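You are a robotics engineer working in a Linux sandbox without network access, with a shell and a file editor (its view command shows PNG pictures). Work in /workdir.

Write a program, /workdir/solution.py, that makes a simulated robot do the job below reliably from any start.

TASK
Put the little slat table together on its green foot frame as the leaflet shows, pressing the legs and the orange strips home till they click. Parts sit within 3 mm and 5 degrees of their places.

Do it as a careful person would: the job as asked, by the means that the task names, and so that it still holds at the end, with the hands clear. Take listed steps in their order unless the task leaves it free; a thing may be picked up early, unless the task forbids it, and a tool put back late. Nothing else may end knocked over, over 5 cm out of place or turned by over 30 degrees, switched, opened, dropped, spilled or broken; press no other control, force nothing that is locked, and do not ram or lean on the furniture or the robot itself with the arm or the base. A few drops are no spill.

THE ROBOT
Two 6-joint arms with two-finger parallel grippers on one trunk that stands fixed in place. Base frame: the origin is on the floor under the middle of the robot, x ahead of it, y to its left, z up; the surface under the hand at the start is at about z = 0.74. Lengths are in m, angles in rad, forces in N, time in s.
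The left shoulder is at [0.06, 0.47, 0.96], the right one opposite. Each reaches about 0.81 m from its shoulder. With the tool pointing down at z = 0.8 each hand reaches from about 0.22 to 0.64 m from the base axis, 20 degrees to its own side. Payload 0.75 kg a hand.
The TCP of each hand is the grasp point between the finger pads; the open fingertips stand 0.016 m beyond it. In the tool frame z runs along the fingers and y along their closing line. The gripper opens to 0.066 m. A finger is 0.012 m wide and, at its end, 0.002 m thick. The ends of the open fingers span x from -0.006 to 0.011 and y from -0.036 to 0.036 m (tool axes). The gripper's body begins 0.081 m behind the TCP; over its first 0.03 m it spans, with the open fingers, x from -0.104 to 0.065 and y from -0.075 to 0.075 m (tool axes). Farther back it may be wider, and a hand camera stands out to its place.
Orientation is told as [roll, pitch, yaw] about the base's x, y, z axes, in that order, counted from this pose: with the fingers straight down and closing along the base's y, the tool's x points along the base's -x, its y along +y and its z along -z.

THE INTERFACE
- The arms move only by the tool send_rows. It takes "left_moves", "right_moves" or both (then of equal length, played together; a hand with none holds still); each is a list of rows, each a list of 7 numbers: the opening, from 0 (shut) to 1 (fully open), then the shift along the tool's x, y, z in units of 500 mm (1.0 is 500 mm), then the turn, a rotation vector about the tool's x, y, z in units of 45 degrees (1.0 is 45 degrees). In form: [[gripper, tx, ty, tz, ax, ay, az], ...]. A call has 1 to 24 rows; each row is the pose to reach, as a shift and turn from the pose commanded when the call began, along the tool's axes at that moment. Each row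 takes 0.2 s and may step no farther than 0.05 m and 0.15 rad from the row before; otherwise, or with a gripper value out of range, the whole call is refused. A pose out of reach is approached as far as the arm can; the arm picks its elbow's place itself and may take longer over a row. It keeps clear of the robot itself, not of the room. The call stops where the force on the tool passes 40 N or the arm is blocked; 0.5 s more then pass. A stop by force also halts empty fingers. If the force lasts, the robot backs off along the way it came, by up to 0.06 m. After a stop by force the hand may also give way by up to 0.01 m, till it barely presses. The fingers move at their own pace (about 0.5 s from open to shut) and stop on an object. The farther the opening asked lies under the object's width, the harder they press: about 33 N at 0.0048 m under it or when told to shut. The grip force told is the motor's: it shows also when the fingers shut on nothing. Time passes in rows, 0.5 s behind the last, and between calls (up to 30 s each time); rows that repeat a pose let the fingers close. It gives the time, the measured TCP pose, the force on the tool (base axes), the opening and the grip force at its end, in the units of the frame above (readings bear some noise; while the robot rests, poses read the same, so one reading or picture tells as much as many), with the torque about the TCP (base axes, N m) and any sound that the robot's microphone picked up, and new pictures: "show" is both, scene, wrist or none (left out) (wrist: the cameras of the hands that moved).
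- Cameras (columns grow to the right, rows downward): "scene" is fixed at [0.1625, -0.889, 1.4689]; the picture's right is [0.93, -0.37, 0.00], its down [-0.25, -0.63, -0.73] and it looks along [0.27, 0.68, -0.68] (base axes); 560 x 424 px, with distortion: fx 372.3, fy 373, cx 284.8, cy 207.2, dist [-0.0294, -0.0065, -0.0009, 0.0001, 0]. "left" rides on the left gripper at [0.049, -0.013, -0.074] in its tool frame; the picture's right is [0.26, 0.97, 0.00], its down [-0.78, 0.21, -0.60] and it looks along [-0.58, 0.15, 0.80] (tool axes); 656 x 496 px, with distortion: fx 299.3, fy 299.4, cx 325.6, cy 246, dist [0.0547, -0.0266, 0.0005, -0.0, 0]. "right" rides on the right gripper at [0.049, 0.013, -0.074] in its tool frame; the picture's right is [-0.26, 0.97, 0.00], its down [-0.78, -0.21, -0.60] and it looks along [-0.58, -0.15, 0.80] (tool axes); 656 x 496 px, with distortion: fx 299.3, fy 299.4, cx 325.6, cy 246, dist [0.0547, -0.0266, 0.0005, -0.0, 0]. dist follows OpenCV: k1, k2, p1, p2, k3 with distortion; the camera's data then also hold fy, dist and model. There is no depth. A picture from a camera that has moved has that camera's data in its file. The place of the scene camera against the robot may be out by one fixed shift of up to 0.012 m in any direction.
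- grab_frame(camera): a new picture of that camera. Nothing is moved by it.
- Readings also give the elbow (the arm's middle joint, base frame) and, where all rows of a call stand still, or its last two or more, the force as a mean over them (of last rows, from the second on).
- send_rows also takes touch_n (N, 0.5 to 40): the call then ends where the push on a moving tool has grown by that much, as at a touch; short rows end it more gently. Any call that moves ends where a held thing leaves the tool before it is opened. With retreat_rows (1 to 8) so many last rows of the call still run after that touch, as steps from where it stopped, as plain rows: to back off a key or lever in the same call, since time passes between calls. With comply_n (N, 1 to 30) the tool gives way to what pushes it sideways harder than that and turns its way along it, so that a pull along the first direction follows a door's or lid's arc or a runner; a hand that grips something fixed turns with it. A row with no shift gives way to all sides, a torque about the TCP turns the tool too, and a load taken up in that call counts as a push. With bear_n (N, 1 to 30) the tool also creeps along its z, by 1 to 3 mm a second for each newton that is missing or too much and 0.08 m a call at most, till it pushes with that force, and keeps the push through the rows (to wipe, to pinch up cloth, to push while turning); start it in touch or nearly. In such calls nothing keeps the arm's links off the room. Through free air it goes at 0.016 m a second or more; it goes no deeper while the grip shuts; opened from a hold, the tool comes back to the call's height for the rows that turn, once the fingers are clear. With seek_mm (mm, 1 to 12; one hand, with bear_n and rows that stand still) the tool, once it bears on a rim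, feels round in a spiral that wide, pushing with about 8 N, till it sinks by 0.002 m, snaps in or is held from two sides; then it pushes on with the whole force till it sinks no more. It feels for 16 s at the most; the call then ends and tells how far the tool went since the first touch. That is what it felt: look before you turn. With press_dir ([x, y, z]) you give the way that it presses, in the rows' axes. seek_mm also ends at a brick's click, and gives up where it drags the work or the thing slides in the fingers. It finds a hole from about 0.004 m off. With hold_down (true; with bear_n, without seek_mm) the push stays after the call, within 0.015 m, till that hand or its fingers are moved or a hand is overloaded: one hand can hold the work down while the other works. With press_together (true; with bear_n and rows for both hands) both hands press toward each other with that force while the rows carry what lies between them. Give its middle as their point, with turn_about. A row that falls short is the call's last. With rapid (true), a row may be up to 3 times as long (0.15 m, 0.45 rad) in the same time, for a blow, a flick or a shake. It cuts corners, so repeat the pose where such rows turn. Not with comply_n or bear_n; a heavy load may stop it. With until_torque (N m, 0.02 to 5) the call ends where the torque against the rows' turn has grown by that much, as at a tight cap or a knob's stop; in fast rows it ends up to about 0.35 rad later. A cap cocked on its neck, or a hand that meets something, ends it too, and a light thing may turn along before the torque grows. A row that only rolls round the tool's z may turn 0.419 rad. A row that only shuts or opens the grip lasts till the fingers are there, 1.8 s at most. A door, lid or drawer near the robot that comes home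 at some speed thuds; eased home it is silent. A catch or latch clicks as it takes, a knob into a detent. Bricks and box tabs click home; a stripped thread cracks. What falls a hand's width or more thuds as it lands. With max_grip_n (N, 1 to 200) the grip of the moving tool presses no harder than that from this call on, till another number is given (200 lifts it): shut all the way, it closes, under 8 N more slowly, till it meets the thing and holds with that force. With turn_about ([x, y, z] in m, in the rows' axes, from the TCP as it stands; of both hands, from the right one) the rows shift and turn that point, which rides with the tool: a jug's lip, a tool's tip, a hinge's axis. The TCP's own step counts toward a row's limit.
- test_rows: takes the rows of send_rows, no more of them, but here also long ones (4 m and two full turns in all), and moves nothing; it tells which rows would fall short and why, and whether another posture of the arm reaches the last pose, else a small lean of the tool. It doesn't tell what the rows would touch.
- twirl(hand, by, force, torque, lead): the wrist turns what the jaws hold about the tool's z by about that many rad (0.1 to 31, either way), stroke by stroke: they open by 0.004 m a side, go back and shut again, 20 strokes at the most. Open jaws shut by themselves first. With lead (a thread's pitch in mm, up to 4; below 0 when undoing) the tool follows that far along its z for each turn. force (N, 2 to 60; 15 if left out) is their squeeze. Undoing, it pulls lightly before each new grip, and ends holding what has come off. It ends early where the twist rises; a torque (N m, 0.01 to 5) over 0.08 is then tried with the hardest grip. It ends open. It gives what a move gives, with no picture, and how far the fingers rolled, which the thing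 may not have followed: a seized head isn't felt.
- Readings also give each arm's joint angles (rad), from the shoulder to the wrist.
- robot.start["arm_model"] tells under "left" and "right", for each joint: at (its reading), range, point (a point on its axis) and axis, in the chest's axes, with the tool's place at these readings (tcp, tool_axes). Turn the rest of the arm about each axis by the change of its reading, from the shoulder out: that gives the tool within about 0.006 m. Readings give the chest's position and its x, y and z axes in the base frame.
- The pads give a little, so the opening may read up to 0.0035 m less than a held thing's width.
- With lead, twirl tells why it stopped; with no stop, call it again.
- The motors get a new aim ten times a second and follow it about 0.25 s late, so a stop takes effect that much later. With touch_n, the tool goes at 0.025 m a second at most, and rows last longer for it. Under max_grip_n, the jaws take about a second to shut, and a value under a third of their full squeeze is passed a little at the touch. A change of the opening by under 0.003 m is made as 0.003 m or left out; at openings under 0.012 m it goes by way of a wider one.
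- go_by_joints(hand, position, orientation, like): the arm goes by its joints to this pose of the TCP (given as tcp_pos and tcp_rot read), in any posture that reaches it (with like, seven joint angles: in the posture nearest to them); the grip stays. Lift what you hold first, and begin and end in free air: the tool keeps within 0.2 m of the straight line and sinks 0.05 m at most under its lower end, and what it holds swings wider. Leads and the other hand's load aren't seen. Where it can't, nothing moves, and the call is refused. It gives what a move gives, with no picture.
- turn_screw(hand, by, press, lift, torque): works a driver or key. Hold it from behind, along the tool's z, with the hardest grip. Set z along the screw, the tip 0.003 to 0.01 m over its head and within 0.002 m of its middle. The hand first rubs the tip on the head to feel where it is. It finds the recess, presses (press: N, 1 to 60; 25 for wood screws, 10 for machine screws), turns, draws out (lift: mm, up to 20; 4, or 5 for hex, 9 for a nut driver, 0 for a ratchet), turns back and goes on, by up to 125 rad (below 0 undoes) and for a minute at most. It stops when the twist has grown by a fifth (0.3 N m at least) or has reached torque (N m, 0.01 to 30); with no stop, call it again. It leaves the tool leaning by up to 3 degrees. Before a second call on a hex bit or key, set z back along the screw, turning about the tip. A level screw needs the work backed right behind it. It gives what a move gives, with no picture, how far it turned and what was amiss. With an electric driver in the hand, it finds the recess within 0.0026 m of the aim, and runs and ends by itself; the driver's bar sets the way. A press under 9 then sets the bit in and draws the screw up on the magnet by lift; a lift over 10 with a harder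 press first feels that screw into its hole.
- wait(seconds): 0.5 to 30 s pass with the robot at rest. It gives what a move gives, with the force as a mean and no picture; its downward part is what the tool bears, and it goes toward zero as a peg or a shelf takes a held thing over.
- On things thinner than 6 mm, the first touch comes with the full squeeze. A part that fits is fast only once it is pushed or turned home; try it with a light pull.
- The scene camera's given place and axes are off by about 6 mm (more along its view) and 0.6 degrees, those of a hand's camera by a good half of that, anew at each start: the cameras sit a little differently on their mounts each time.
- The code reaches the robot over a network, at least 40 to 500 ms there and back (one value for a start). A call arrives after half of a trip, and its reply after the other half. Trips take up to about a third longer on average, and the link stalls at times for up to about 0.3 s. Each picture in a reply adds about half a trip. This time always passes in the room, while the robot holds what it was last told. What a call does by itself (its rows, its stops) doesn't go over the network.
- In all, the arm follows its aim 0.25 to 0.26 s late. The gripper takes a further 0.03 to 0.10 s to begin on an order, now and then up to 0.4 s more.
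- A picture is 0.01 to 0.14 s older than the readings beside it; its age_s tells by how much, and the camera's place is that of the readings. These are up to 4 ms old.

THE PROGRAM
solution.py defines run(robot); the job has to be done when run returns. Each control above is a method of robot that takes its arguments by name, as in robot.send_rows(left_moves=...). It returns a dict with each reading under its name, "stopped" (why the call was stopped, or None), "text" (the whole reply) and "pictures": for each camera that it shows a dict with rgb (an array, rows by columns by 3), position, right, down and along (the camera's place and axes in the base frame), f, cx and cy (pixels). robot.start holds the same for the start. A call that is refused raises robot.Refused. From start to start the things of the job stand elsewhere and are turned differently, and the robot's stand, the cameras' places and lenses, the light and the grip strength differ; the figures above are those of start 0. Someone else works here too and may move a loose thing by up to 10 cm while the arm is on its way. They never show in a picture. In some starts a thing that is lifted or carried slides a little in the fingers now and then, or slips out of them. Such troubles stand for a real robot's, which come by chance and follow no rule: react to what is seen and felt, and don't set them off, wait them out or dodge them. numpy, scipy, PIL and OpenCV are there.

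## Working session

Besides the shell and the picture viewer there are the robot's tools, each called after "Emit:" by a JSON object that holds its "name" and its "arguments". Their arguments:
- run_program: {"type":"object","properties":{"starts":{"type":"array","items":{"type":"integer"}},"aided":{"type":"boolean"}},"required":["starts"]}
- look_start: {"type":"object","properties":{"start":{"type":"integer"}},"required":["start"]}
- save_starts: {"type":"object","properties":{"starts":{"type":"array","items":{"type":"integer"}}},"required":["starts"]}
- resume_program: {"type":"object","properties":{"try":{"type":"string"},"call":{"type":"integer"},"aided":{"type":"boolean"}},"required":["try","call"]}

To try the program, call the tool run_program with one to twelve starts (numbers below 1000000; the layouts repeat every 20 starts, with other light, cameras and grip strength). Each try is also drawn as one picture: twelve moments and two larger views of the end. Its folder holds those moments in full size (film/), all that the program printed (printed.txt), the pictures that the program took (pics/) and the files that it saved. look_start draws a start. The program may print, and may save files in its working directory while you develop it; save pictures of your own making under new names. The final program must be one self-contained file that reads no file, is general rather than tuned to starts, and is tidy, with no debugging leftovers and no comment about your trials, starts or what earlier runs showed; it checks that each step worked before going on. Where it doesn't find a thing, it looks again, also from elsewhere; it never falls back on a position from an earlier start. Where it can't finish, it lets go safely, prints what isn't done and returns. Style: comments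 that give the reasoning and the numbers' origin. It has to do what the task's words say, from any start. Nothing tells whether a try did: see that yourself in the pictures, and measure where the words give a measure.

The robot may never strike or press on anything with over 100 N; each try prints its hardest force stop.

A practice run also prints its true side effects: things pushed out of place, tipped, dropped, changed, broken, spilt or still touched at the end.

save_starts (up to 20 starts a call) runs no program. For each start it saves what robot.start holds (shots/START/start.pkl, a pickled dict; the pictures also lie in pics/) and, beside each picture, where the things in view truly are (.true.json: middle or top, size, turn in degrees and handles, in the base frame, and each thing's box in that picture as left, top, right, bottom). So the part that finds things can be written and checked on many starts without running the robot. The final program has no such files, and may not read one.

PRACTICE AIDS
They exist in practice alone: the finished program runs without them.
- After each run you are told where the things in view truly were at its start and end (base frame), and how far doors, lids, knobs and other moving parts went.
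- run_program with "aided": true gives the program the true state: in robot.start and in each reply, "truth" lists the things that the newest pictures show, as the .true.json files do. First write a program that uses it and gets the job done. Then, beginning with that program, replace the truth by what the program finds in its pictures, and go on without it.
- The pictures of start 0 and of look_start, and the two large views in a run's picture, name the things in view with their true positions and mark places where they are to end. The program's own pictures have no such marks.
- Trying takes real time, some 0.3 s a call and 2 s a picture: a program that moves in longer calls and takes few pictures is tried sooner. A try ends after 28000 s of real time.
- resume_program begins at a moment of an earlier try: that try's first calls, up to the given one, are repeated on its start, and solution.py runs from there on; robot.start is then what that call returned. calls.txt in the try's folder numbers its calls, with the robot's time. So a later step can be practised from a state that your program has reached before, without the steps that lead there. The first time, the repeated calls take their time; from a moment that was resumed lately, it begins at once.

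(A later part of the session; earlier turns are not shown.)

```bash
cd /workdir; cat dev/p/d_parts.py dev/p/f_plan.py
```

```text
# ---------------------------------------------------------------- the kit
# Sizes as measured in close-up pictures. Each part's frame lies in the middle of its underside,
# with x along its length; the foot frame's x runs along its crossbar.

TABLE = 0.74
BAR_X, SOCKET_Y = 0.095, 0.068
PEGS = (np.arange(6) - 2.5) * 0.034
SOCKET_TOP = 0.034
LEG_BODY, SPIGOT = 0.090, 0.012
LEG_SEAT = 0.012
RAIL_SEAT = LEG_SEAT + LEG_BODY
RAIL_BODY, PEG = 0.0146, 0.0134
SLAT_BODY = 0.008
REST_TOP = TABLE + 0.012

FRAME = [Box(at(), (2 * BAR_X, 0.022, 0.012), "green", 2 * MM)]
for _x in (-BAR_X, BAR_X):
    FRAME.append(Box(at(_x), (0.026, 0.200, 0.012), "green", 2 * MM))
    for _y in (-SOCKET_Y, SOCKET_Y):
        FRAME.append(Post(at(_x, _y, 0.012), 0.012, SOCKET_TOP - 0.012, "black"))
        FRAME.append(Ring(at(_x, _y, SOCKET_TOP), 0.0087, "hole"))
LEG = [Post(at(), 0.008, LEG_BODY, "metal"), Ring(at(z=LEG_BODY), 0.008, "bright"),
       Post(at(z=LEG_BODY), 0.005, SPIGOT, "black", (1.6 * MM, 3.3 * MM))]
RAIL = [Box(at(), (0.204, 0.022, RAIL_BODY), "green")]
RAIL += [Ring(at(x, 0, RAIL_BODY), 0.0058, "hole") for x in (-SOCKET_Y, SOCKET_Y)]
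RAIL += [Post(at(x, 0, RAIL_BODY), 0.003, PEG, "", (1.2 * MM, 4 * MM)) for x in PEGS]
RAIL += [Ring(at(x, 0, RAIL_BODY + PEG), 0.0018, "bright") for x in PEGS]
STRIP = [Box(at(), (0.204, 0.018, 0.012), "orange")]
HOLDER = [Box(at(), (0.200, 0.055, 0.026), "pale")]
SLAT_REST = [Box(at(), (0.136, 0.290, 0.012))]
HOLDER_HOLES = (-0.075, -0.025, 0.025, 0.075)


def slat(cue):
    holes = [Ring(at(x, 0, SLAT_BODY), 0.0038, "hole") for x in (-BAR_X, BAR_X)]
    return [Box(at(), (0.240, 0.030, SLAT_BODY), cue), *holes]


# ---------------------------------------------------------------- holds and places

def lattice(*ranges):
    return np.array(list(itertools.product(*(np.linspace(a, b, 2 + int((b - a) / 20)) for a, b in ranges)))) * MM


# The hand behind its fingers, in the tool frame (mm): slider, the housing opposite the camera, camera, wrist.
HAND_POINTS = np.vstack([lattice((-25, 25), (-75, 75), (-100, -81)), lattice((-104, -20), (-30, 30), (-113, -95)),
                         lattice((25, 70), (-30, 30), (-98, -60)), lattice((-35, 35), (-35, 35), (-240, -130))[::2]])
FINGER_POINTS = np.vstack([np.linspace(FINGER_BODIES[0][:4], FINGER_BODIES[0][4:], 9).reshape(-1, 3), FINGER_BODIES[1]])
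# The slab that carries the arms overhangs the table's near edge.
PLATFORM_EDGE = 0.175
PLATFORM = [Box(at(PLATFORM_EDGE - 0.2), (0.4, 1.22, 0.84))]
# The room that the finished table takes up.
FINISHED = [Box(at(), (0.240, 0.204, RAIL_SEAT + RAIL_BODY + SLAT_BODY + 0.012))]


def holds(places, tilts, depth):
    """Tool poses in a part's frame, each with a cost. `places` are the fingertips' (x, z, cost); with
    `depth`, z is that of the fingertips' lowest corner. The camera sees best with little tilt."""
    return [(tool_at((x, 0, z + depth * abs(np.sin(tilt * DEG))), 0, tilt * DEG) @ at(*-PAD), cost + (tilt / 30) ** 2)
            for x, z, cost in places for tilt in tilts]


@dataclass(frozen=True, eq=False)
class Kind:
    name: str
    model: list
    cue: object
    level: float   # of its underside, where it is laid out
    width: float   # between the fingers
    holds: list
    entry: float = 0.0  # how far above its seat it can first touch
    depth: float = 0.0  # how much lower it is let go
    span: float = 0.0   # from its middle to its outer holes
    turns: tuple = (0, np.pi)  # about z, that leave it looking the same
    upright: object = None     # of a part that has rolled over: what it is when it lies right

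    @property
    def height(self):
        body = self.model[0]
        return body.size[2] if isinstance(body, Box) else body.height

    @property
    def holes(self):
        return np.array([[-self.span, 0, 0], [self.span, 0, 0]])


# Long parts are held toward the camera's end, so that this end is in the picture (it shows 54 mm
# behind the TCP). The fingertips stay 1.5 to 3 mm above the underside. A leg is held at half height.
TILTS, TIP = range(-10, 36, 5), 4.9 * MM
DETOUR = 9  # the cost of laying a part elsewhere first; for that, any hold along it will do


def bar_holds(best, second, z):
    anywhere = [(x, z, DETOUR + 10 * abs(x)) for x in np.linspace(-0.075, 0.075, 7)]
    return holds([(best, z, 0), (second, z, 0.5)], TILTS, TIP) + holds(anywhere, range(-20, 41, 10), TIP)


SLAT_HOLDS = bar_holds(-0.068, -0.056, 1.5 * MM)
FOOT_HOLDS = holds([(0, 2.5 * MM, 0), (-0.02, 2.5 * MM, 0.7), (-0.04, 2.5 * MM, 2)], TILTS, TIP)
FOOT = Kind("foot frame", FRAME, green, TABLE, 0.022, FOOT_HOLDS)
# A leg's shiny foot is not seen but reckoned from its top, so it is expected to touch 1.5 mm early.
LEGS = Kind("leg", LEG, None, TABLE + 0.006, 0.016, holds([(0, 0.048, 0), (0, 0.058, 0.4)], range(0, 41, 5), 0),
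            SOCKET_TOP - LEG_SEAT + 1.5 * MM, 8 * MM, 0, tuple(np.arange(0, 360, 15) * DEG))
RAILS = Kind("rail", RAIL, green, TABLE, 0.022, bar_holds(-0.050, -0.034, 3 * MM), SPIGOT, 8 * MM, SOCKET_Y)
STRIPS = Kind("strip", STRIP, warm, TABLE, 0.018, bar_holds(-0.060, -0.050, 3 * MM), PEG - SLAT_BODY, 4 * MM, PEGS[-1])
PALE_SLATS = Kind("pale slat", slat("pale"), warm, REST_TOP, 0.030, SLAT_HOLDS, PEG, 7 * MM, BAR_X)
DARK_SLATS = Kind("dark slat", slat("brown"), brown, REST_TOP, 0.030, SLAT_HOLDS, PEG, 7 * MM, BAR_X)
LEG_HOLDER = Kind("leg holder", HOLDER, warm, TABLE, 0.055, [])


def held_at_end(kind):
    """The kind without the holds that are only good for a detour."""
    return replace(kind, holds=[(hold, cost) for hold, cost in kind.holds if cost < DETOUR])


def on_side(kind, x):
    """A bar that has rolled onto its side, to be gripped 14 mm deep at x."""
    length, width, height = kind.model[0].size
    return replace(kind, model=[replace(kind.model[0], size=(length, height, width))], width=height, span=0,
                   holds=holds([(x, width - 0.014, 0)], TILTS, TIP), upright=kind)


# A rail is gripped between two pegs, which now stand out sideways. A slat is alike on both faces,
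# and a rail cannot rest on its pegs, so only a strip can lie on its back.
ON_SIDE = {kind: on_side(kind, -0.034 if kind is RAILS else -0.060) for kind in (RAILS, STRIPS, PALE_SLATS, DARK_SLATS)}
ON_BACK = replace(held_at_end(STRIPS), upright=STRIPS)

# The leaflet's steps in their order: what goes where, in the foot frame's frame.
STEPS = [(LEGS, [at(x, y, LEG_SEAT) for x in (-BAR_X, BAR_X) for y in (-SOCKET_Y, SOCKET_Y)]),
         (RAILS, [at(x, 0, RAIL_SEAT, np.pi / 2) for x in (-BAR_X, BAR_X)]),
         (DARK_SLATS, [at(0, y, RAIL_SEAT + RAIL_BODY) for y in PEGS[[0, -1]]]),
         (PALE_SLATS, [at(0, y, RAIL_SEAT + RAIL_BODY) for y in PEGS[1:-1]]),
         (STRIPS, [at(x, 0, RAIL_SEAT + RAIL_BODY + SLAT_BODY, np.pi / 2) for x in (-BAR_X, BAR_X)])]
MARGIN = 7 * MM  # between an open finger and the part


@dataclass(eq=False)
class Thing:
    kind: Kind
    place: np.ndarray = None  # where it lies, or where it was taken from
    held: np.ndarray = None   # its pose in the tool's frame while it is in a hand

    def shapes(self):
        return moved(self.kind.model, self.place)


def others(things, but):
    return [shape for thing in things if thing not in but for shape in thing.shapes()]


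def tools_for(kind, places):
    """Tool poses that hold the part at the places, by [place, hold, turn]."""
    return (np.reshape(places, (-1, 1, 1, 4, 4)) @ np.array([at(yaw=turn) for turn in kind.turns])
            @ np.array([hold for hold, _ in kind.holds])[:, None])


def reach_costs(arm, tools):
    """Nothing with the joints well within their ranges, also 4 cm higher up; infinite beyond them."""
    spare = np.minimum(arm.spare(tools), arm.spare(at(z=0.04) @ tools) + 0.04)
    twisted = (arm.joints_for(tools)[..., 5] / 2.5) ** 2
    return np.where(spare > 0.05, 3 * np.exp(-np.maximum(spare, 0) / 0.12), np.inf) + twisted


def any_turn(costs):
    return costs.min(-1, keepdims=True)


def with_room(costs, kind, tools, obstacles):
    """Adds nothing where the open hand is well clear of the obstacles, and infinity where it is not clear."""
    costs, possible = costs.copy(), np.isfinite(costs)
    if possible.any():
        finger, tools = FINGER_POINTS + [0, kind.width / 2 + MARGIN, 0], tools[possible]
        for points, least in ((np.vstack([finger, finger * [1, -1, 1]]), 2 * MM), (HAND_POINTS, 10 * MM)):
            room = clearance(points @ np.swapaxes(tools[:, :3, :3], 1, 2) + tools[:, None, :3, 3], obstacles) - least
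            costs[possible] += np.where(room > 0, 2 * np.exp(-np.maximum(room, 0) / least), np.inf)
    return costs


def hold_costs(arm, kind, place, obstacles):
    """The cost of each hold and turn on a part at this place."""
    tools = tools_for(kind, place)[0]
    return with_room(reach_costs(arm, tools), kind, tools, [*PLATFORM, *obstacles])


def carry_costs(kind, pick_costs, place_costs):
    """The cost of each hold, with the part turned the best way at either end."""
    return pick_costs.min(-1) + place_costs.min(-1) + [cost for _, cost in kind.holds]


def rim(model, spacing=0.012):
    """Points round the model's boxes."""
    points = []
    for box in model:
        if isinstance(box, Box):
            corners = np.array([[-1, -1, 0], [1, -1, 0], [1, 1, 0], [-1, 1, 0], [-1, -1, 0]]) * box.size / 2
            for a, b in zip(corners, corners[1:]):
                points.append(carry(box.place, np.linspace(a, b, 2 + int(np.linalg.norm(b - a) / spacing))))
    return np.vstack(points)


def spread_out(points, places):
    return points @ np.swapaxes(places[:, :3, :3], 1, 2) + places[:, None, :3, 3]


class Ground:
    """The part of the table that is known to be there and free of strange things: what the kit's
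    parts enclose as they are laid out, and 15 mm more, but for the rest under the six slats."""

    def __init__(self, things):
        self.sides = ConvexHull(rim(others(things, []))[:, :2]).equations
        self.slots = np.array([thing.place for thing in things if thing.kind.level == REST_TOP])
        along = np.angle(np.sum([np.exp(2j * heading(slot)) for slot in self.slots])) / 2
        self.rest = footprint(moved(SLAT_REST, at(*self.slots[:, :3, 3].mean(0), along)))

    def free(self, model, places):
        """Those of the places at which the model would lie flat on the table."""
        corners = spread_out(rim(model, 1), places)
        places = places[(corners[..., :2] @ self.sides[:, :2].T + self.sides[:, 2] < 15 * MM).all((-1, -2))]
        return places[clearance(spread_out(rim(model), places), self.rest) > 8 * MM]


def choose_site(arms, frame, things, ground):
    """Where to build the table. Both arms must reach every seat, and each part has to be taken from
    beside the growing table. Returns the foot frame's place, and the rails and strips in its way."""
    right, left = arms
    bars = [thing for thing in things if thing.kind in (RAILS, STRIPS)]
    sites = np.array([at(x, y, TABLE, yaw * DEG) for x in np.arange(0.32, 0.50, 0.012)
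                      for y in np.arange(-0.17, 0.09, 0.012) for yaw in range(90, 181, 10)])
    sites = np.concatenate([[frame.place], ground.free(FRAME, sites)])
    edge = spread_out(rim(FINISHED), sites)
    sites = sites[clearance(edge, footprint([*PLATFORM, *others(things, bars)])) > 12 * MM]
    loads = []  # for each rail, slat and strip: the costs of taking it, and by site those of seating it
    for kind, seats in STEPS[1:]:
        arm = right if kind in (RAILS, STRIPS) else left
        direct = held_at_end(kind)
        placing = np.max([any_turn(reach_costs(arm, tools_for(direct, sites @ seat))) for seat in seats], axis=0)
        around = [thing for thing in things if thing.kind is not LEGS]
        loads += [(thing, direct, hold_costs(arm, direct, thing.place, others(around, [thing])), placing)
                  for thing in things if thing.kind is kind]
    legs = [thing.place for thing in things if thing.kind is LEGS]
    from_holder = any_turn(reach_costs(right, tools_for(LEGS, legs))).max(0)
    best = (np.inf, None, None)
    bounds = sum(placing.min((1, 2)) for *_, placing in loads)
    for k in np.argsort(bounds):
        total, in_way, table = bounds[k], [], moved(FINISHED, sites[k])
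        for thing, kind, picking, placing in loads:
            if total >= best[0]:
                break
            costs, room = picking + placing[k], clearance(rim(thing.shapes()), footprint(table))
            if room < 0.12:
                costs = with_room(costs, kind, tools_for(kind, thing.place)[0], table)
            cost = carry_costs(kind, costs, np.zeros(1)).min() - placing[k].min()
            if cost > DETOUR - 1 or room < 8 * MM:
                in_way.append(thing)
                cost = DETOUR if thing in bars else 3 * DETOUR
            total += cost
        if total < best[0]:
            sockets = reach_costs(right, tools_for(LEGS, sites[k] @ np.array(STEPS[0][1])))
            total += carry_costs(LEGS, from_holder, sockets).min(-1).sum()
        if total < best[0] and not np.allclose(sites[k], frame.place):
            around = others(things, in_way)
            ends = [[hold_costs(arm, FOOT, place, around) for place in (frame.place, sites[k])] for arm in arms]
            total += min(carry_costs(FOOT, *costs).min() for costs in ends)
        best = min(best, (total, sites[k], in_way), key=lambda choice: choice[0])
    if best[1] is not None:
        log("site", len(sites), round(best[0], 1))
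        return best[1:]
    raise Trouble("there is no room to build the table")


def choose_spot(arms, kind, picking, seats, now, later, ground):
    """Where to lay a part so that it can be taken from there to the seats. `picking` is what each hold
    costs each arm now; `now` and `later` are what stands about when it is laid down and taken again."""
    spots = np.array([at(x, y, TABLE, yaw * DEG) for x in np.arange(0.2, 0.62, 0.015)
                      for y in np.arange(-0.55, 0.55, 0.015) for yaw in range(0, 180, 15)])
    spots = ground.free(kind.model, spots)
    if kind.level == REST_TOP:
        spots = np.concatenate([spots, ground.slots])
    spots = spots[clearance(spread_out(rim(kind.model), spots), footprint([*PLATFORM, *now, *later])) > 12 * MM]
    if not len(spots):
        raise Trouble(f"there is no room to lay the {kind.name} aside")
    tools = tools_for(kind, spots)
    reaching = [reach_costs(arm, tools) for arm in arms]
    placing = [any_turn(reach_costs(arm, tools_for(kind, seats))).max(0) for arm in arms]

    def trip(one_end, other_end):
        return np.min([carry_costs(kind, a, b).min(-1) for a, b in zip(one_end, other_end)], axis=0)

    bounds, best = trip(picking, reaching) + trip(reaching, placing), (np.inf, None)
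    for k in np.argsort(bounds)[:600]:
        if bounds[k] >= best[0]:
            break
        laying = [with_room(costs[k], kind, tools[k], [*PLATFORM, *now]) for costs in reaching]
        taking = [with_room(costs[k], kind, tools[k], [*PLATFORM, *later]) for costs in reaching]
        best = min(best, (trip(picking, laying) + trip(taking, placing), spots[k]), key=lambda choice: choice[0])
    if best[1] is None:
        raise Trouble(f"the {kind.name} cannot be brought within reach")
    log("spot", len(spots), round(best[0], 1), best[1][:2, 3] * 1000)
    return best[1]


def choose_meeting(arms, grips):
    """How to turn a bar, high up between the shoulders, so that each arm can reach its grip on it."""
    angles = list(itertools.product(range(0, 360, 15), (-15, 0, 15), range(0, 360, 15)))
    places = np.array([pose(turn, (0.32, 0, 1.12)) for turn in Rotation.from_euler("ZYX", angles, True).as_matrix()])
    # The less the hands point upward, the higher they stay above the table.
    costs = sum(reach_costs(arm, places @ grip) + 2 * np.maximum((places @ grip)[:, 2, 2] + 0.5, 0) ** 2
                for arm, grip in zip(arms, grips))
    return places[costs.argmin()]
```

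```bash
cd /workdir; cat dev/p/g_job.py | head -330
```

```text
# ---------------------------------------------------------------- the job

WORK_X, WORK_Y = (0.13, 0.78), (-0.72, 0.68)  # what the arms can reach of the table
# The left hand's x, y, yaw and tilt for a first look round. Four pictures cover its side; two are spare.
SURVEY = ((0.28, 0.46, -15, -10), (0.50, 0.40, 0, 5), (0.40, 0.24, 0, 0), (0.28, 0.18, -15, -10),
          (0.30, 0.32, -45, -15), (0.32, 0.36, -30, -20))
# What to search for. Of things alike in colour the larger come first, as a smaller one fits inside them.
KIT = ((RAILS, 2), (PALE_SLATS, 4), (LEG_HOLDER, 1), (STRIPS, 2), (DARK_SLATS, 2))
# How far off a thing may be before a fit (m and rad): at first sight, once it is known to lie
# level, when it was seen a moment ago, between the fingers, and when it has been let go on its seat.
LOOSE = np.array([0.01] * 3 + [0.03] * 3)
LYING = np.array([4 * MM, 4 * MM, 1.2 * MM, 0.006, 0.006, 0.03])
JUST_SEEN = np.array([1.5 * MM, 1.5 * MM, 0.8 * MM, 0.004, 0.004, 0.007])
IN_HAND = np.array([2 * MM, 0.4 * MM, 1.2 * MM, 0.01, 0.03, 0.01])
LET_GO = np.array([2 * MM, 2 * MM, 4 * MM, 0.03, 0.04, 0.02])
# Where else to start a fit of a leg or a socket; each start catches what lies within 2.5 mm of it.
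ROUND_ABOUT = [(x * MM, y * MM, 0) for x in (-4.5, 0, 4.5) for y in (-4.5, 0, 4.5) if x or y]
UP_AND_DOWN = [(0, 0, z * MM) for z in range(-27, 10, 3) if z]
SLID = 0.025  # a bar that lies farther off along its length needs a new plan


def shows_underside(picture, thing):
    """Whether the face that is taken for the top is not: a strip's underside has a dark groove 7 mm
    wide, and a rail's is green where the pegs should be."""
    def colours(y, z):
        points = carry(seen, [(x, y, thing.kind.height + z) for x in PEGS])
        return np.where(picture.shows(points)[:, None], picture.colours(picture.project(points)[None])[0], np.nan)

    seen = inverse(picture.arm.camera(picture)) @ thing.place
    log("face", np.nanmedian(brightness(colours(0, 0)) - (brightness(colours(-0.0065, 0)) + brightness(colours(0.0065, 0))) / 2) * 100, np.nanmedian(green(colours(0, 4 * MM))) * 100)
    if thing.kind is STRIPS:
        beside = (brightness(colours(-6.5 * MM, 0)) + brightness(colours(6.5 * MM, 0))) / 2
        return np.nanmedian(beside - brightness(colours(0, 0))) > 0.15
    return thing.kind is RAILS and np.nanmedian(green(colours(0, 4 * MM))) > 0.6


class Job:
    def __init__(self, robot):
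        self.right, self.left = Arm(robot, "right"), Arm(robot, "left")
        self.arms = (self.right, self.left)
        self.at_work = list(self.arms)  # the arms that are not parked
        self.frame = Thing(FOOT)
        self.things = []  # what still lies about
        self.built = []   # (kind, seat) of what has been put on the frame
        self.sightings = []
        self.ground = self.site = None

    def other(self, arm):
        return self.left if arm is self.right else self.right

    def of_kind(self, kind):
        return [thing for thing in self.things if thing.kind is kind]

    def assembly(self):
        """The foot frame and what stands on it, in its frame."""
        return FRAME + [shape for kind, seat in self.built for shape in moved(kind.model, seat)]

    def model_of(self, thing):
        return self.assembly() if thing is self.frame else thing.kind.model

    def obstacles(self, but):
        """For the hand, the growing table is a solid block as soon as it has overhanging parts."""
        if but is self.frame:
            return others(self.things, [])
        table = FINISHED if any(kind is not LEGS for kind, _ in self.built) else self.assembly()
        return others(self.things, [but]) + moved(table, self.frame.place)

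    def clear_for(self, working=None):
        """Only one arm works at a time; the other waits in front of its shoulder."""
        for arm in self.at_work:
            if arm is not working:
                arm.travel(tool_at((0.30, 0.45 * arm.sign, 1.02)))
        self.at_work = [working] if working else []

    # -- getting to know the arms and the table

    def view(self, arm, point, turn=0, tilt=0):
        """A picture of the point from well above, if the arm can take one."""
        for lean, distance in itertools.product((0, 10, 20, -10, 30, -20, 40), (0.31, 0.36, 0.42)):
            goal = arm.viewpoint(point, arm.bearing(point) + turn * DEG, (tilt + lean) * DEG, distance, 16 * DEG)
            if arm.spare(goal) > 0.05 and goal[2, 3] > CRUISE - 0.02:
                self.clear_for(arm)
                arm.travel(goal)
                return [arm.picture()]
        return []

    def sight(self, picture, thing, guess, reach):
        """Fits the thing, free in all six directions. Returns the sighting if it is a clear one."""
        model = self.model_of(thing)
        guess = inverse(picture.arm.camera(picture)) @ guess
        if picture.shows(carry(guess, rim(model))).mean() < 0.5:
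            return []
        fit = fit_model(picture, model, guess, LOOSE * reach / 12, reach)
        clear = min(fit.found.mean(), fit.share()) > 0.45 and fit.found.sum() > 40
        return [(picture.arm, picture, fit, thing)] if clear else []

    def sight_frame(self, picture):
        """Looks for the frame in the whole picture, and improves the calibration with it."""
        top = TopView([picture], WORK_X, (-0.4, 0.4), TABLE + 0.012)
        guess = at(z=TABLE) @ top.find(FRAME, green, 4 * DEG)[1]
        if self.frame.place is not None and guess[:3, 0] @ self.frame.place[:3, 0] < 0:
            guess = guess @ at(yaw=np.pi)
        sighting = self.sight(picture, self.frame, guess, 20)
        if sighting:
            self.frame.place = guess if self.frame.place is None else self.frame.place
            self.sightings += sighting
            calibrate(self.arms, self.sightings)
        return bool(sighting)

    def survey(self, arm):
        """Pictures of the arm's side of the table from 0.4 m above, then of the frame with the wrist
        in three different postures, which show how the joints' readings are off."""
        self.clear_for(arm)
        pictures = []
        for x, y, yaw, tilt in SURVEY:
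            arm.travel(tool_at((x, y * arm.sign, 1.05), yaw * DEG * arm.sign, tilt * DEG))
            pictures.append(arm.picture())
            if len(pictures) >= 4 and arm.find_eye(pictures):
                break
        else:
            raise Trouble(f"the {arm.side} camera does not show its fingers clearly")
        any(map(self.sight_frame, pictures[::-1]))
        for x, y in itertools.product((0.45, 0.33, 0.57), (0.05, -0.08, 0.18)):
            if self.frame.place is None:
                pictures += self.view(arm, (x, y, TABLE))
                self.sight_frame(pictures[-1])
        if self.frame.place is None:
            raise Trouble("the foot frame is nowhere to be seen")
        for turn, tilt in ((-50, 0), (0, 25), (50, 0)):
            for picture in self.view(arm, self.frame.place[:3, 3], turn, tilt):
                pictures.append(picture)
                self.sight_frame(picture)
        return pictures

    def search(self, top, pictures, thing):
        """Tries the likeliest places for the thing till its model fits a picture there."""
        kind, untried = thing.kind, deepcopy(top)
        for _ in range(6):
            score, place = untried.find(kind.model, kind.cue)
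            if score < 0.2:  # a real part scores 0.5 to 1
                break
            untried.strike_out(place, kind.model)
            place = at(z=kind.level) @ place
            sightings = [found for picture in pictures for found in self.sight(picture, thing, place, 12)]
            log("search", kind.name, round(score, 2), place[:2, 3] * 1000, round(heading(place) / DEG), len(sightings))
            # A part shows three quarters of its edges or more; a thing of another size matches half.
            if any(fit.share() > 0.65 or thing is self.frame for _, _, fit, _ in sightings):
                top.strike_out(place, kind.model)
                thing.place = place
                return sightings
        return []

    def find_kit(self, pictures):
        """Searches the pictures for the loose parts. Tells whether all are found."""
        top = TopView(pictures, WORK_X, WORK_Y, TABLE + 0.016)
        log("top", top=top)
        top.strike_out(self.frame.place, FRAME)
        things = [Thing(kind) for kind, count in KIT for _ in range(count)]
        sightings = [sighting for thing in things for sighting in self.search(top, pictures, thing)]
        calibrate(self.arms, self.sightings + sightings)
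        log("errors", [arm.errors * 1000 for arm in self.arms])
        self.things = [thing for thing in things if thing.place is not None]
        return len(self.things) == len(things)

    def get_bearings(self):
        self.clear_for()
        pictures = self.survey(self.right) + self.survey(self.left)
        for xs, ys in (((0.30, 0.48), (0.15, 0.40)), ((0.22, 0.39, 0.58), (0.05, 0.30, 0.55)), ((), ())):
            if self.find_kit(pictures):
                break
            for arm, x, y in itertools.product(self.arms[::-1], xs, ys):
                pictures += self.view(arm, (x, y * arm.sign, TABLE))
        else:
            raise Trouble("not all parts of the kit are to be seen")
        holder, = self.of_kind(LEG_HOLDER)
        self.things += [Thing(LEGS, holder.place @ at(x, 0, LEGS.level - TABLE)) for x in HOLDER_HOLES]
        self.ground = Ground([self.frame, *self.things])
        self.sightings = []
        checkpoint(self)

    def find_again(self, arm, thing):
        """Searches round the place where the thing was last known to be. It may have rolled over."""
        middle, pictures = at(*thing.place[:2, 3], TABLE, arm.bearing(thing.place[:3, 3])), []
        wanted = self.of_kind(LEG_HOLDER)[0] if thing.kind is LEGS else thing
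        before, upright = wanted.place, wanted.kind.upright or wanted.kind
        for ahead, aside in ((0, 0), (-0.1, 0), (0.1, 0), (0, 0.15), (0, -0.15), (-0.2, 0), (0.2, 0)):
            point, sightings = carry(middle, (ahead, aside, 0)), []
            pictures += self.view(arm, point) or self.view(self.other(arm), point)
            for kind in filter(None, (upright, ON_SIDE.get(upright))):
                # The last two pictures only, so that glare in an earlier one does not go on hiding it.
                top = TopView(pictures[-2:], WORK_X, WORK_Y, kind.level + 0.012)
                log("top", top=top)
                if kind.level == TABLE:
                    top.strike_out(at(), self.ground.rest)
                for other in (self.frame, *self.things):
                    if other is not wanted and other.kind is not LEGS:
                        top.strike_out(other.place, other.kind.model)
                sightings += self.search(top, pictures, wanted if wanted is self.frame else Thing(kind))
            if sightings:
                break
        else:
            raise Trouble(f"the {thing.kind.name} is nowhere to be seen")
        _, picture, fit, found = max(sightings, key=lambda sighting: sighting[2].found.sum() * sighting[2].share())
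        log("kinds", [(bool(s[3].kind.upright), int(s[2].found.sum()), round(s[2].share(), 2)) for s in sightings])
        wanted.kind, wanted.place = found.kind, picture.arm.camera(picture) @ fit.pose
        if wanted.kind is STRIPS and shows_underside(picture, wanted):
            wanted.kind = ON_BACK
        place = wanted.place @ at(yaw=np.pi * (wanted.place[:3, 0] @ before[:3, 0] < 0))
        log("again", wanted.kind.name, "(back)" if wanted.kind is ON_BACK else "(side)" if wanted.kind.upright else "", untwist(place) * 1000, pic=(picture, fit))
        if (np.abs(place[2, :2]) < [0.05, 0.12]).all():  # level, as far as a picture tells of a narrow bar
            level = min((TABLE, upright.level), key=lambda z: abs(z - place[2, 3]))
            place = at(*place[:2, 3], level, heading(place))
        wanted.place = place
        for leg in self.of_kind(LEGS) if thing.kind is LEGS else ():
            leg.place = place @ inverse(before) @ leg.place

    # -- taking a part and laying it down

    def look_at(self, arm, thing, reaches, sigma):
        """Brings the thing's place up to date; it has to be about where it was."""
        picture = arm.picture()
        camera = arm.camera(picture)
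        near = [other for other in self.things if np.linalg.norm(gap(other.place, thing.place)[:2]) < 0.12]
        fitter = {LEGS: partial(best_fit, shifts=ROUND_ABOUT), FOOT: best_fit}.get(thing.kind, fit_bar)
        fit = fitter(picture, thing.kind.model, inverse(camera) @ thing.place, sigma, reaches,
                     moved(others(near, [thing]), inverse(thing.place)))
        log("look", thing.kind.name, len(fit.found), np.r_[fit.share(), fit.shares()] * 100, untwist(inverse(thing.place) @ camera @ fit.pose) * 1000, pic=(picture, fit))
        one_sided = (thing.kind.span or thing is self.frame) and fit.shares()[:2].min() < 0.18
        if fit.share() < 0.35 or one_sided or abs((inverse(thing.place) @ camera @ fit.pose)[0, 3]) > SLID:
            raise Trouble(f"the {thing.kind.name} is not where it was")
        thing.place = camera @ fit.pose
        return picture

    def grasp(self, arm, thing, hold, sigma):
        """Comes at the thing from its top, looking three times on the way, and shuts the fingers on it."""
        def goal(above):
            return thing.place @ at(z=above) @ hold

        kind = thing.kind
        clear = kind.height - carry(hold, PAD)[2] + 0.012  # this much higher, the fingertips pass over it
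        arm.travel(goal(max(clear + 0.01, 0.05)))
        self.look_at(arm, thing, (8, 24), sigma)
        arm.glide(goal(clear))
        picture = self.look_at(arm, thing, (4, 12), 1.5 * JUST_SEEN)
        if len(self.at_work) == 2 and shows_underside(picture, thing):
            raise WrongFace(f"the {kind.name} turns its underside to the hand")
        arm.settle(goal(clear), ROUGHLY)
        arm.glide(goal(3 * MM), pace=0.012)
        self.look_at(arm, thing, (4, 12), 1.5 * JUST_SEEN)
        arm.settle(goal(0), CLOSELY)
        arm.grip(0)
        log("gripped", round(arm.width * 1000, 1), arm.miss(goal(0)) * 1000)
        if not arm.holds(kind.width):
            raise Trouble(f"the fingers did not close on the {kind.name}")
        # The pads centre a part and turn it square to them; it keeps its place and pitch along them.
        held = inverse(arm.tool()) @ thing.place
        thing.held = pose(about_y(np.arctan2(held[0, 2], held[2, 2])), held[:3, 3] * [1, 0, 1])

    def take(self, arm, thing, hold, turn):
        """Picks the thing up."""
        kind, thing.place = thing.kind, thing.place @ at(yaw=turn)
        self.clear_for(arm)
        arm.opening = kind.width + 2 * MARGIN
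        self.grasp(arm, thing, hold, LYING)
        # Straight up, except that a part under the platform's edge is first drawn out.
        start = arm.tool()
        overlap = max(0, PLATFORM_EDGE + 0.015 - rim(thing.shapes())[:, 0].min()) if kind is not LEGS else 0
        arm.glide(at(z=0.03) @ start, pace=0.012)
        if overlap:
            arm.glide(at(overlap, 0, 0.04) @ start)

    def release(self, arm, thing, rise):
        """Opens a little, so as not to push the neighbours, and rises."""
        arm.grip(thing.kind.width + (2 * MARGIN if thing.kind in (FOOT, LEGS) else 4 * MM))
        thing.held = None
        arm.glide(at(z=rise) @ arm.tool())

    def lay_down(self, arm, thing, place):
        def goal(above):
            return at(z=above) @ place @ inverse(thing.held)

        if thing.kind is LEGS:
            # A leg stands only in the holder, whose holes are as narrow as a socket.
            holder, = self.of_kind(LEG_HOLDER)
            local, top = inverse(holder.place) @ place, HOLDER[0].size[2]
            taken = [(inverse(holder.place) @ leg.place)[0, 3] for leg in self.of_kind(LEGS) if leg is not thing]
            x = min(HOLDER_HOLES, key=lambda x: abs(x - local[0, 3]) + sum(abs(x - other) < 0.02 for other in taken))
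            self.engage(arm, thing, holder, [*HOLDER, Ring(at(x, 0, top), 0.0087, "hole")],
                        at(x, 0, top - SOCKET_TOP + LEG_SEAT, heading(local)))
            place = holder.place @ at(x, 0, LEGS.level - TABLE, heading(local))
        else:
            arm.travel(goal(0.03), thing.held)
            self.look_in_hand(arm.picture(), thing, (4, 12, 32))
            arm.glide(goal(0.01))
            arm.settle(at(z=0.006) @ place, ROUGHLY, thing.held)
        arm.glide(goal(-1 * MM), pace=0.005, free=False)
        log("laid", arm.miss(place, thing.held) * 1000)
        lies = arm.tool() @ thing.held
        thing.place = at(*lies[:2, 3], place[2, 3], heading(lies))
        self.release(arm, thing, 0.03)

    def choose_hold(self, things, place, on_top=False):
        """The best way to carry one of the things to the place: arm, thing, hold, and the part's turn
        at either end. On top of the table nothing stands in the hand's way."""
        best = (DETOUR if on_top else np.inf, None)
        for arm, thing in itertools.product(self.arms, things):
            kind, around = thing.kind, self.obstacles(thing)
            picking = hold_costs(arm, kind, thing.place, around if thing.place[2, 3] < TABLE + RAIL_SEAT - 0.01 else [])
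            placing = hold_costs(arm, kind, place, [] if on_top else around)
            costs = carry_costs(kind, picking, placing) + (arm not in self.at_work) / 2
            k = costs.argmin()
            way = (arm, thing, kind.holds[k][0], kind.turns[picking[k].argmin()], kind.turns[placing[k].argmin()])
            best = min(best, (costs[k], way), key=lambda choice: choice[0])
        log("HOLD", things[0].kind.name, round(best[0], 1), *((best[1][0].side, untwist(best[1][2] @ inverse(pose(FINGERS_DOWN)))[[0, 4]] * 1000) if best[1] else ()))
        return best[1]

    def choose_spot(self, thing, kind, picking):
        site = self.frame.place if self.built else self.site
        later = others(self.things, [thing]) + moved(FINISHED, site)
        seats = site @ np.array(dict(STEPS)[kind])
        return choose_spot(self.arms, kind, picking, seats, self.obstacles(thing), later, self.ground)

    def pass_on(self, giver, thing, roll, kind, hold):
        """The other hand takes the bar by its free end, coming from a side that lies `roll` further
        round it. To that hand, the bar is of the given kind."""
        taker, offered = self.other(giver), Thing(kind)
        in_hand = thing.held @ pose(about_x(roll), (0, 0, thing.kind.height / 2)) @ at(z=-kind.height / 2, yaw=np.pi)
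        giver.travel(choose_meeting((giver, taker), (inverse(in_hand), hold)) @ inverse(in_hand))
        offered.place, taker.opening = giver.tool() @ in_hand, kind.width + 4 * MARGIN
        self.at_work, holding = list(self.arms), giver
```

```bash
cd /workdir; cat dev/p/g_job.py | tail -n +331; cat dev/p/h_run.py; ls runs/034_start715 runs/034_start715/film; cat runs/034_start715/printed.txt
```

```text
        try:
            self.grasp(taker, offered, hold, LOOSE)
            thing.kind, thing.held, holding = kind, offered.held, taker
        finally:
            empty = self.other(holding)
            empty.grip(OPENING)
            empty.glide(empty.tool() @ at(z=-0.07))
            self.clear_for(holding)

    def set_right(self, thing):
        """A hand cannot lean far enough to turn a bar over on the table. So the bar is passed to the
        other hand, which holds it on its side, and is taken back by its top."""
        kind, way = thing.kind.upright, self.choose_hold([thing], thing.place)
        if way is None:
            raise Trouble(f"the {kind.name} has rolled out of reach")
        arm, _, first_hold, turn, _ = way
        at_end = np.array([[cost if cost < DETOUR else np.inf] for _, cost in kind.holds])
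        spot = self.choose_spot(thing, kind, [at_end + (0 if each is arm else np.inf) for each in self.arms])
        costs = at_end + hold_costs(arm, kind, spot, self.obstacles(thing))
        last_hold, turn_there = np.unravel_index(costs.argmin(), costs.shape)
        self.take(arm, thing, first_hold, turn)
        self.look_in_hand(arm.picture(), thing, (4, 12, 32))
        untilted = min(ON_SIDE[kind].holds, key=lambda hold: hold[1])[0]
        self.pass_on(arm, thing, np.pi / 2 if thing.kind is ON_BACK else np.pi, ON_SIDE[kind], untilted)
        for roll in (np.pi / 2, -np.pi / 2):
            with suppress(WrongFace):
                self.pass_on(self.other(arm), thing, roll, kind, kind.holds[last_hold][0])
                thing.place = spot @ at(yaw=kind.turns[turn_there])
                return self.lay_down(arm, thing, thing.place)
        raise Trouble(f"the {kind.name}'s top is not to be made out")

    def put_back(self, arm, thing):
        """Lays back what the hand still holds, or else looks where the thing is now."""
        if thing.held is not None and arm.holds(thing.kind.width):
            with suppress(Trouble):
                self.lay_down(arm, thing, thing.place)
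                return
        if thing.held is not None and thing.kind is not LEGS:
            thing.place = at(*(arm.tool() @ thing.held)[:2, 3], TABLE, heading(thing.place))
        self.release(arm, thing, 0.03)
        arm.opening = OPENING
        self.find_again(arm, thing)

    def recover(self, arm, thing):
        """After a mishap, sees to it that the thing lies the right way up at a known place."""
        self.put_back(arm, thing)
        for _ in range(4):
            if thing.kind.upright:
                try:
                    self.set_right(thing)
                except Trouble as trouble:
                    log("TROUBLE", trouble)
                    print(f"Setting a {thing.kind.name} right: {trouble}.")
                    self.put_back(self.at_work[0], thing)
        if thing.kind.upright:
            raise Trouble(f"a {thing.kind.name} has rolled over and could not be set right")

    def shift(self, thing, choose_place):
        """Lays a thing elsewhere on the table."""
        for attempts_left in range(3, -1, -1):
            place = choose_place()
            way = self.choose_hold([thing], place)
            if way is None:
                raise Trouble(f"the {thing.kind.name} cannot be moved")
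            arm, _, hold, turn, turn_there = way
            try:
                self.take(arm, thing, hold, turn)
                self.lay_down(arm, thing, place @ at(yaw=turn_there))
                return
            except Trouble as trouble:
                log("TROUBLE", trouble)
                print(f"Moving the {thing.kind.name}: {trouble}.")
                self.recover(arm, thing)
                if not attempts_left:
                    raise

    def lay_aside(self, thing):
        def choose_place():
            picking = [hold_costs(arm, thing.kind, thing.place, self.obstacles(thing)) for arm in self.arms]
            return self.choose_spot(thing, thing.kind, picking)

        if thing.kind is LEGS:
            raise Trouble("the legs cannot be brought within reach")
        self.shift(thing, choose_place)

    def make_room(self):
        """Moves the foot frame to where both arms can work on it."""
        self.site, in_way = choose_site(self.arms, self.frame, self.things, self.ground)
        log("SITE", self.frame.place[:2, 3] * 1000, heading(self.frame.place) / DEG, self.site[:2, 3] * 1000, heading(self.site) / DEG, [t.kind.name for t in in_way])
        for thing in in_way:
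            self.lay_aside(thing)
        if not np.allclose(self.site, self.frame.place):
            self.shift(self.frame, lambda: self.site)
        checkpoint(self)

    # -- putting a part on the frame

    def look_in_hand(self, picture, thing, reaches):
        """A part may have slid along the pads or pivoted between them."""
        arm, kind = picture.arm, thing.kind
        pivot = at(*carry(inverse(thing.held), PAD - [0, 0, 3 * MM]))
        fitter = {LEGS: partial(best_fit, shifts=UP_AND_DOWN), FOOT: best_fit}.get(kind, fit_bar)
        fit = fitter(picture, moved(kind.model, inverse(pivot)), inverse(arm.eye) @ thing.held @ pivot,
                     IN_HAND, reaches)
        held = arm.eye @ fit.pose @ inverse(pivot)
        log("in hand", kind.name, len(fit.found), np.r_[fit.share(), fit.shares()] * 100, untwist(inverse(thing.held @ pivot) @ held @ pivot) * 1000, pic=(picture, fit))
        if not arm.holds(kind.width):
            raise Trouble(f"the {kind.name} is no longer in the hand")
        if fit.share() > 0.3:
            slid, thing.held = (inverse(thing.held @ pivot) @ held @ pivot)[0, 3], held
            if abs(slid) > SLID:
                raise Trouble(f"the {kind.name} is held at the wrong place")

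    def look_at_base(self, picture, base, model, kind, place, reaches, sigma):
        """Brings up to date the place of what a part is put on. The part, at `place`, hides some of it."""
        camera, before = picture.arm.camera(picture), base.place
        fit = best_fit(picture, model, inverse(camera) @ before, sigma, reaches,
                       moved(kind.model, inverse(before) @ place), ROUND_ABOUT if kind is LEGS else ())
        log("table", len(fit.found), np.r_[fit.share(), fit.shares()] * 100, untwist(inverse(before) @ camera @ fit.pose) * 1000, pic=(picture, fit))
        if fit.found.sum() < max(10, 0.25 * len(fit.found)):
            raise BaseLost(f"the {base.kind.name} is not where it was")
        base.place = camera @ fit.pose

    def engage(self, arm, thing, base, model, seat):
        """Lowers the held part onto a seat of the base till its holes, or a leg's foot, have gone in."""
        def goal(above, aside=0.0):
            return base.place @ seat @ at(0, aside, kind.entry + above)

        def tool(above, aside=0.0):
            return goal(above, aside) @ inverse(thing.held)

        def measure(reaches=(4, 12), sigma=JUST_SEEN):
            """Part and base are seen in one picture, so that the arm's errors drop out."""
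            picture = arm.picture()
            self.look_in_hand(picture, thing, (3, 10, 32))
            self.look_at_base(picture, base, model, kind, arm.tool() @ thing.held, reaches, sigma)

        kind = thing.kind
        fine = np.array([0.7 * MM, 0.6 * MM, 1.2 * MM, 0.012, 0.009, 0.03 if kind is LEGS else 0.005])
        base.place = at(*base.place[:2, 3], TABLE, heading(base.place))
        # A long part would hide its own seat, so the first look is taken from beside it.
        arm.travel(tool(0.022, 0 if kind is LEGS else 0.022 * np.sign(-seat[:3, 1] @ seat[:3, 3])), thing.held)
        measure((8, 24), LYING)
        for _ in range(4):
            arm.glide(tool(0.014), tool(0.006), pace=0.012)
            arm.settle(goal(4 * MM), 2 * fine, thing.held)
            measure()
            arm.settle(goal(3 * MM), fine, thing.held)
            log("hover", arm.miss(goal(0), thing.held) * 1000)
            for depths in (np.linspace(0, kind.depth, 4), [kind.depth] * 2):
                for depth in depths:
                    arm.nudge(goal(-depth), thing.held, fine, free=False)
                log("engaged", arm.miss(goal(0), thing.held) * 1000, arm.force)
                measure()
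                holes = carry(inverse(goal(0)) @ arm.tool() @ thing.held, kind.holes) - kind.holes
                log("holes", holes.ravel() * 1000)
                # An end that has landed beside its hole stays at the height of entry. A strip sinks
                # too little to tell by that, but the pegs' tips guide it in from 2 mm off.
                sunk, aside = -holes[:, 2].max(), np.abs(holes[:, :2]).max()
                if (sunk > 0.35 * kind.depth and aside < 3 * MM) or (kind is STRIPS and aside < 1.3 * MM):
                    return
        raise Trouble(f"the {kind.name} does not go onto its seat")

    def press_on(self, arm, point, forces):
        """Presses with the shut fingertips on top of something."""
        tilts = np.arange(0, 46, 5) * DEG
        tools = np.array([tool_at(point + TIP * np.sin(tilt) * AXES[2], arm.bearing(point), tilt) @ at(*-PAD)
                          for tilt in tilts])
        costs = reach_costs(arm, tools) + (tilts / (30 * DEG)) ** 2
        if costs.min() == np.inf:
            raise Trouble("the place to press on is out of reach")
        tool = tools[costs.argmin()]
        arm.grip(0)
        arm.glide(at(z=0.03) @ tool, at(z=0.013) @ tool)
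        arm.settle(at(z=0.010) @ tool, ROUGHLY)
        arm.glide(at(z=2 * MM) @ tool, pace=0.004, free=False)
        arm.press(PAD, forces)
        arm.glide(at(z=0.03) @ arm.tool())

    def drive_leg_home(self, arm, leg, seat):
        place = self.frame.place @ seat
        home = place @ inverse(leg.held)
        arm.glide(at(z=5 * MM) @ home, at(z=1 * MM) @ home, pace=0.004, free=False)
        arm.press(leg.held[:3, 3], (5, 9, 13, 17))
        if not arm.snapped:
            # The leg slides in the grip at about 19 N. Held by its spigot, its shoulder takes the push.
            arm.grip(LEGS.width + 2 * MARGIN)
            height = LEG_BODY + 6 * MM + TIP * np.hypot(*arm.tool()[:2, 2])
            on_spigot = at(*carry(place, (0, 0, height)) - carry(arm.tool(), PAD)) @ arm.tool()
            arm.glide(on_spigot, pace=0.012)
            arm.settle(on_spigot, CLOSELY)
            arm.grip(0)
            log("spigot", round(arm.width * 1000, 1))
            for _ in range(2):
                if not arm.snapped:
                    arm.press(PAD, (12, 18, 22, 26, 30, 33))

    def sits(self, arm, thing, seat, proud=3 * MM):
        """Looks whether a part that has been let go lies on its seat, and no more than `proud` above it."""
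        arm.grip(thing.kind.width + 0.02)
        picture = arm.picture()
        self.look_at_base(picture, self.frame, self.assembly(), thing.kind, thing.place, (4, 12), JUST_SEEN * 1.5)
        camera, kind, place = arm.camera(picture), thing.kind, self.frame.place @ seat
        fit = fit_bar(picture, kind.model, inverse(camera) @ place, LET_GO, (3, 8, 24),
                      moved(self.assembly(), inverse(seat)))
        thing.place = camera @ fit.pose
        off = carry(inverse(place) @ thing.place, kind.holes) - kind.holes
        log("sits", kind.name, len(fit.found), np.r_[fit.share(), fit.shares()] * 100, off.ravel() * 1000, pic=(picture, fit))
        return fit.share() > 0.4 and (np.abs(off) < [3 * MM, 3 * MM, proud]).all()

    def bring_home(self, arm, thing, seat):
        """Lets go of an engaged part and sees to it that it is right down."""
        if thing.kind is LEGS:
            with suppress(Trouble):  # however the push ends, the leg stands in its socket
                self.drive_leg_home(arm, thing, seat)
            self.release(arm, thing, 0.07)
            return arm.snapped
        self.release(arm, thing, 0.035)
        thing.place = self.frame.place @ seat
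        height = thing.kind.height
        if thing.kind is STRIPS:
            if not self.sits(arm, thing, seat, 8 * MM):
                return False
            for x in (0, -0.034, 0.034):
                if not arm.snapped:
                    self.press_on(arm, carry(self.frame.place @ seat, (x, 0, height)), (5, 10, 14, 18, 22, 26, 30))
            return arm.snapped
        if self.sits(arm, thing, seat):
            return True
        # A part that sticks askew on its pegs is helped down at its higher end.
        looking_from = arm.tool()
        points = carry(thing.place, [(x, 0, height) for x in (-0.034, 0.034)])
        self.press_on(arm, points[points[:, 2].argmax()], (3, 6))
        arm.glide(looking_from)
        return self.sits(arm, thing, seat)

    def mount(self, kind, seat):
        """Puts one part of this kind on its seat."""
        spare_parts = self.of_kind(kind)
        for _ in range(6):
            way = self.choose_hold(spare_parts, self.frame.place @ seat, on_top=kind is not LEGS)
            if way is None:
                self.lay_aside(spare_parts[0])
                continue
            arm, thing, hold, turn, turn_there = way
            try:
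                self.take(arm, thing, hold, turn)
                arm.snapped = False
                self.engage(arm, thing, self.frame, self.assembly(), seat @ at(yaw=turn_there))
                thing.place, spare_parts = self.frame.place @ seat @ at(yaw=turn_there), [thing]
                if self.bring_home(arm, thing, seat @ at(yaw=turn_there)):
                    self.things.remove(thing)
                    self.built.append((kind, seat))
                    return
                log("TROUBLE not home")
                print(f"Fitting a {kind.name}: it is not right down on its seat.")
            except Trouble as trouble:
                log("TROUBLE", trouble)
                print(f"Fitting a {kind.name}: {trouble}.")
                self.recover(arm, thing)
                if isinstance(trouble, BaseLost):
                    self.find_again(arm, self.frame)
        raise Trouble(f"the {kind.name} could not be fitted")

    def build(self):
        for kind, seats in STEPS:
            # The far seats come first, so that the hand need not reach over the near ones.
            shoulder = (self.left if kind in (DARK_SLATS, PALE_SLATS) else self.right).shoulder
            for seat in sorted(seats, key=lambda seat: -np.linalg.norm((self.frame.place @ seat)[:3, 3] - shoulder)):
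                if not any(seat is done for _, done in self.built):
                    self.mount(kind, seat)
                    checkpoint(self)

    def stand_down(self):
        for thing in (self.frame, *self.things):
            if thing.held is not None:
                with suppress(Trouble):
                    self.put_back(self.at_work[0], thing)
        with suppress(Trouble):
            self.clear_for()

    def not_done(self):
        counts = [(kind, len(seats) - sum(kind is done for done, _ in self.built)) for kind, seats in STEPS]
        return ", ".join(f"{count} x {kind.name}" for kind, count in counts if count)


def run(robot):
    job = Job(robot)
    try:
        job.get_bearings()
        job.make_room()
        job.build()
    except Exception as trouble:  # whatever went wrong, the hands are to end empty and clear
        print(f"Giving up: {trouble}. Not fitted: {job.not_done()}.")
        log("GAVE UP", traceback.format_exc()[-600:])
    job.stand_down()
runs/034_start715:
calls.txt
film
film.png
pics
printed.txt
solution.py

runs/034_start715/film:
00_0s.png
01_18s.png
02_37s.png
03_59s.png
04_99s.png
05_125s.png
06_147s.png
07_173s.png
08_204s.png
09_241s.png
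10_284s.png
11_342s.png
Fitting a rail: the rail is not where it was.
Giving up: the rail cannot be brought within reach. Not fitted: 1 x rail, 2 x dark slat, 4 x pale slat, 2 x strip.
```

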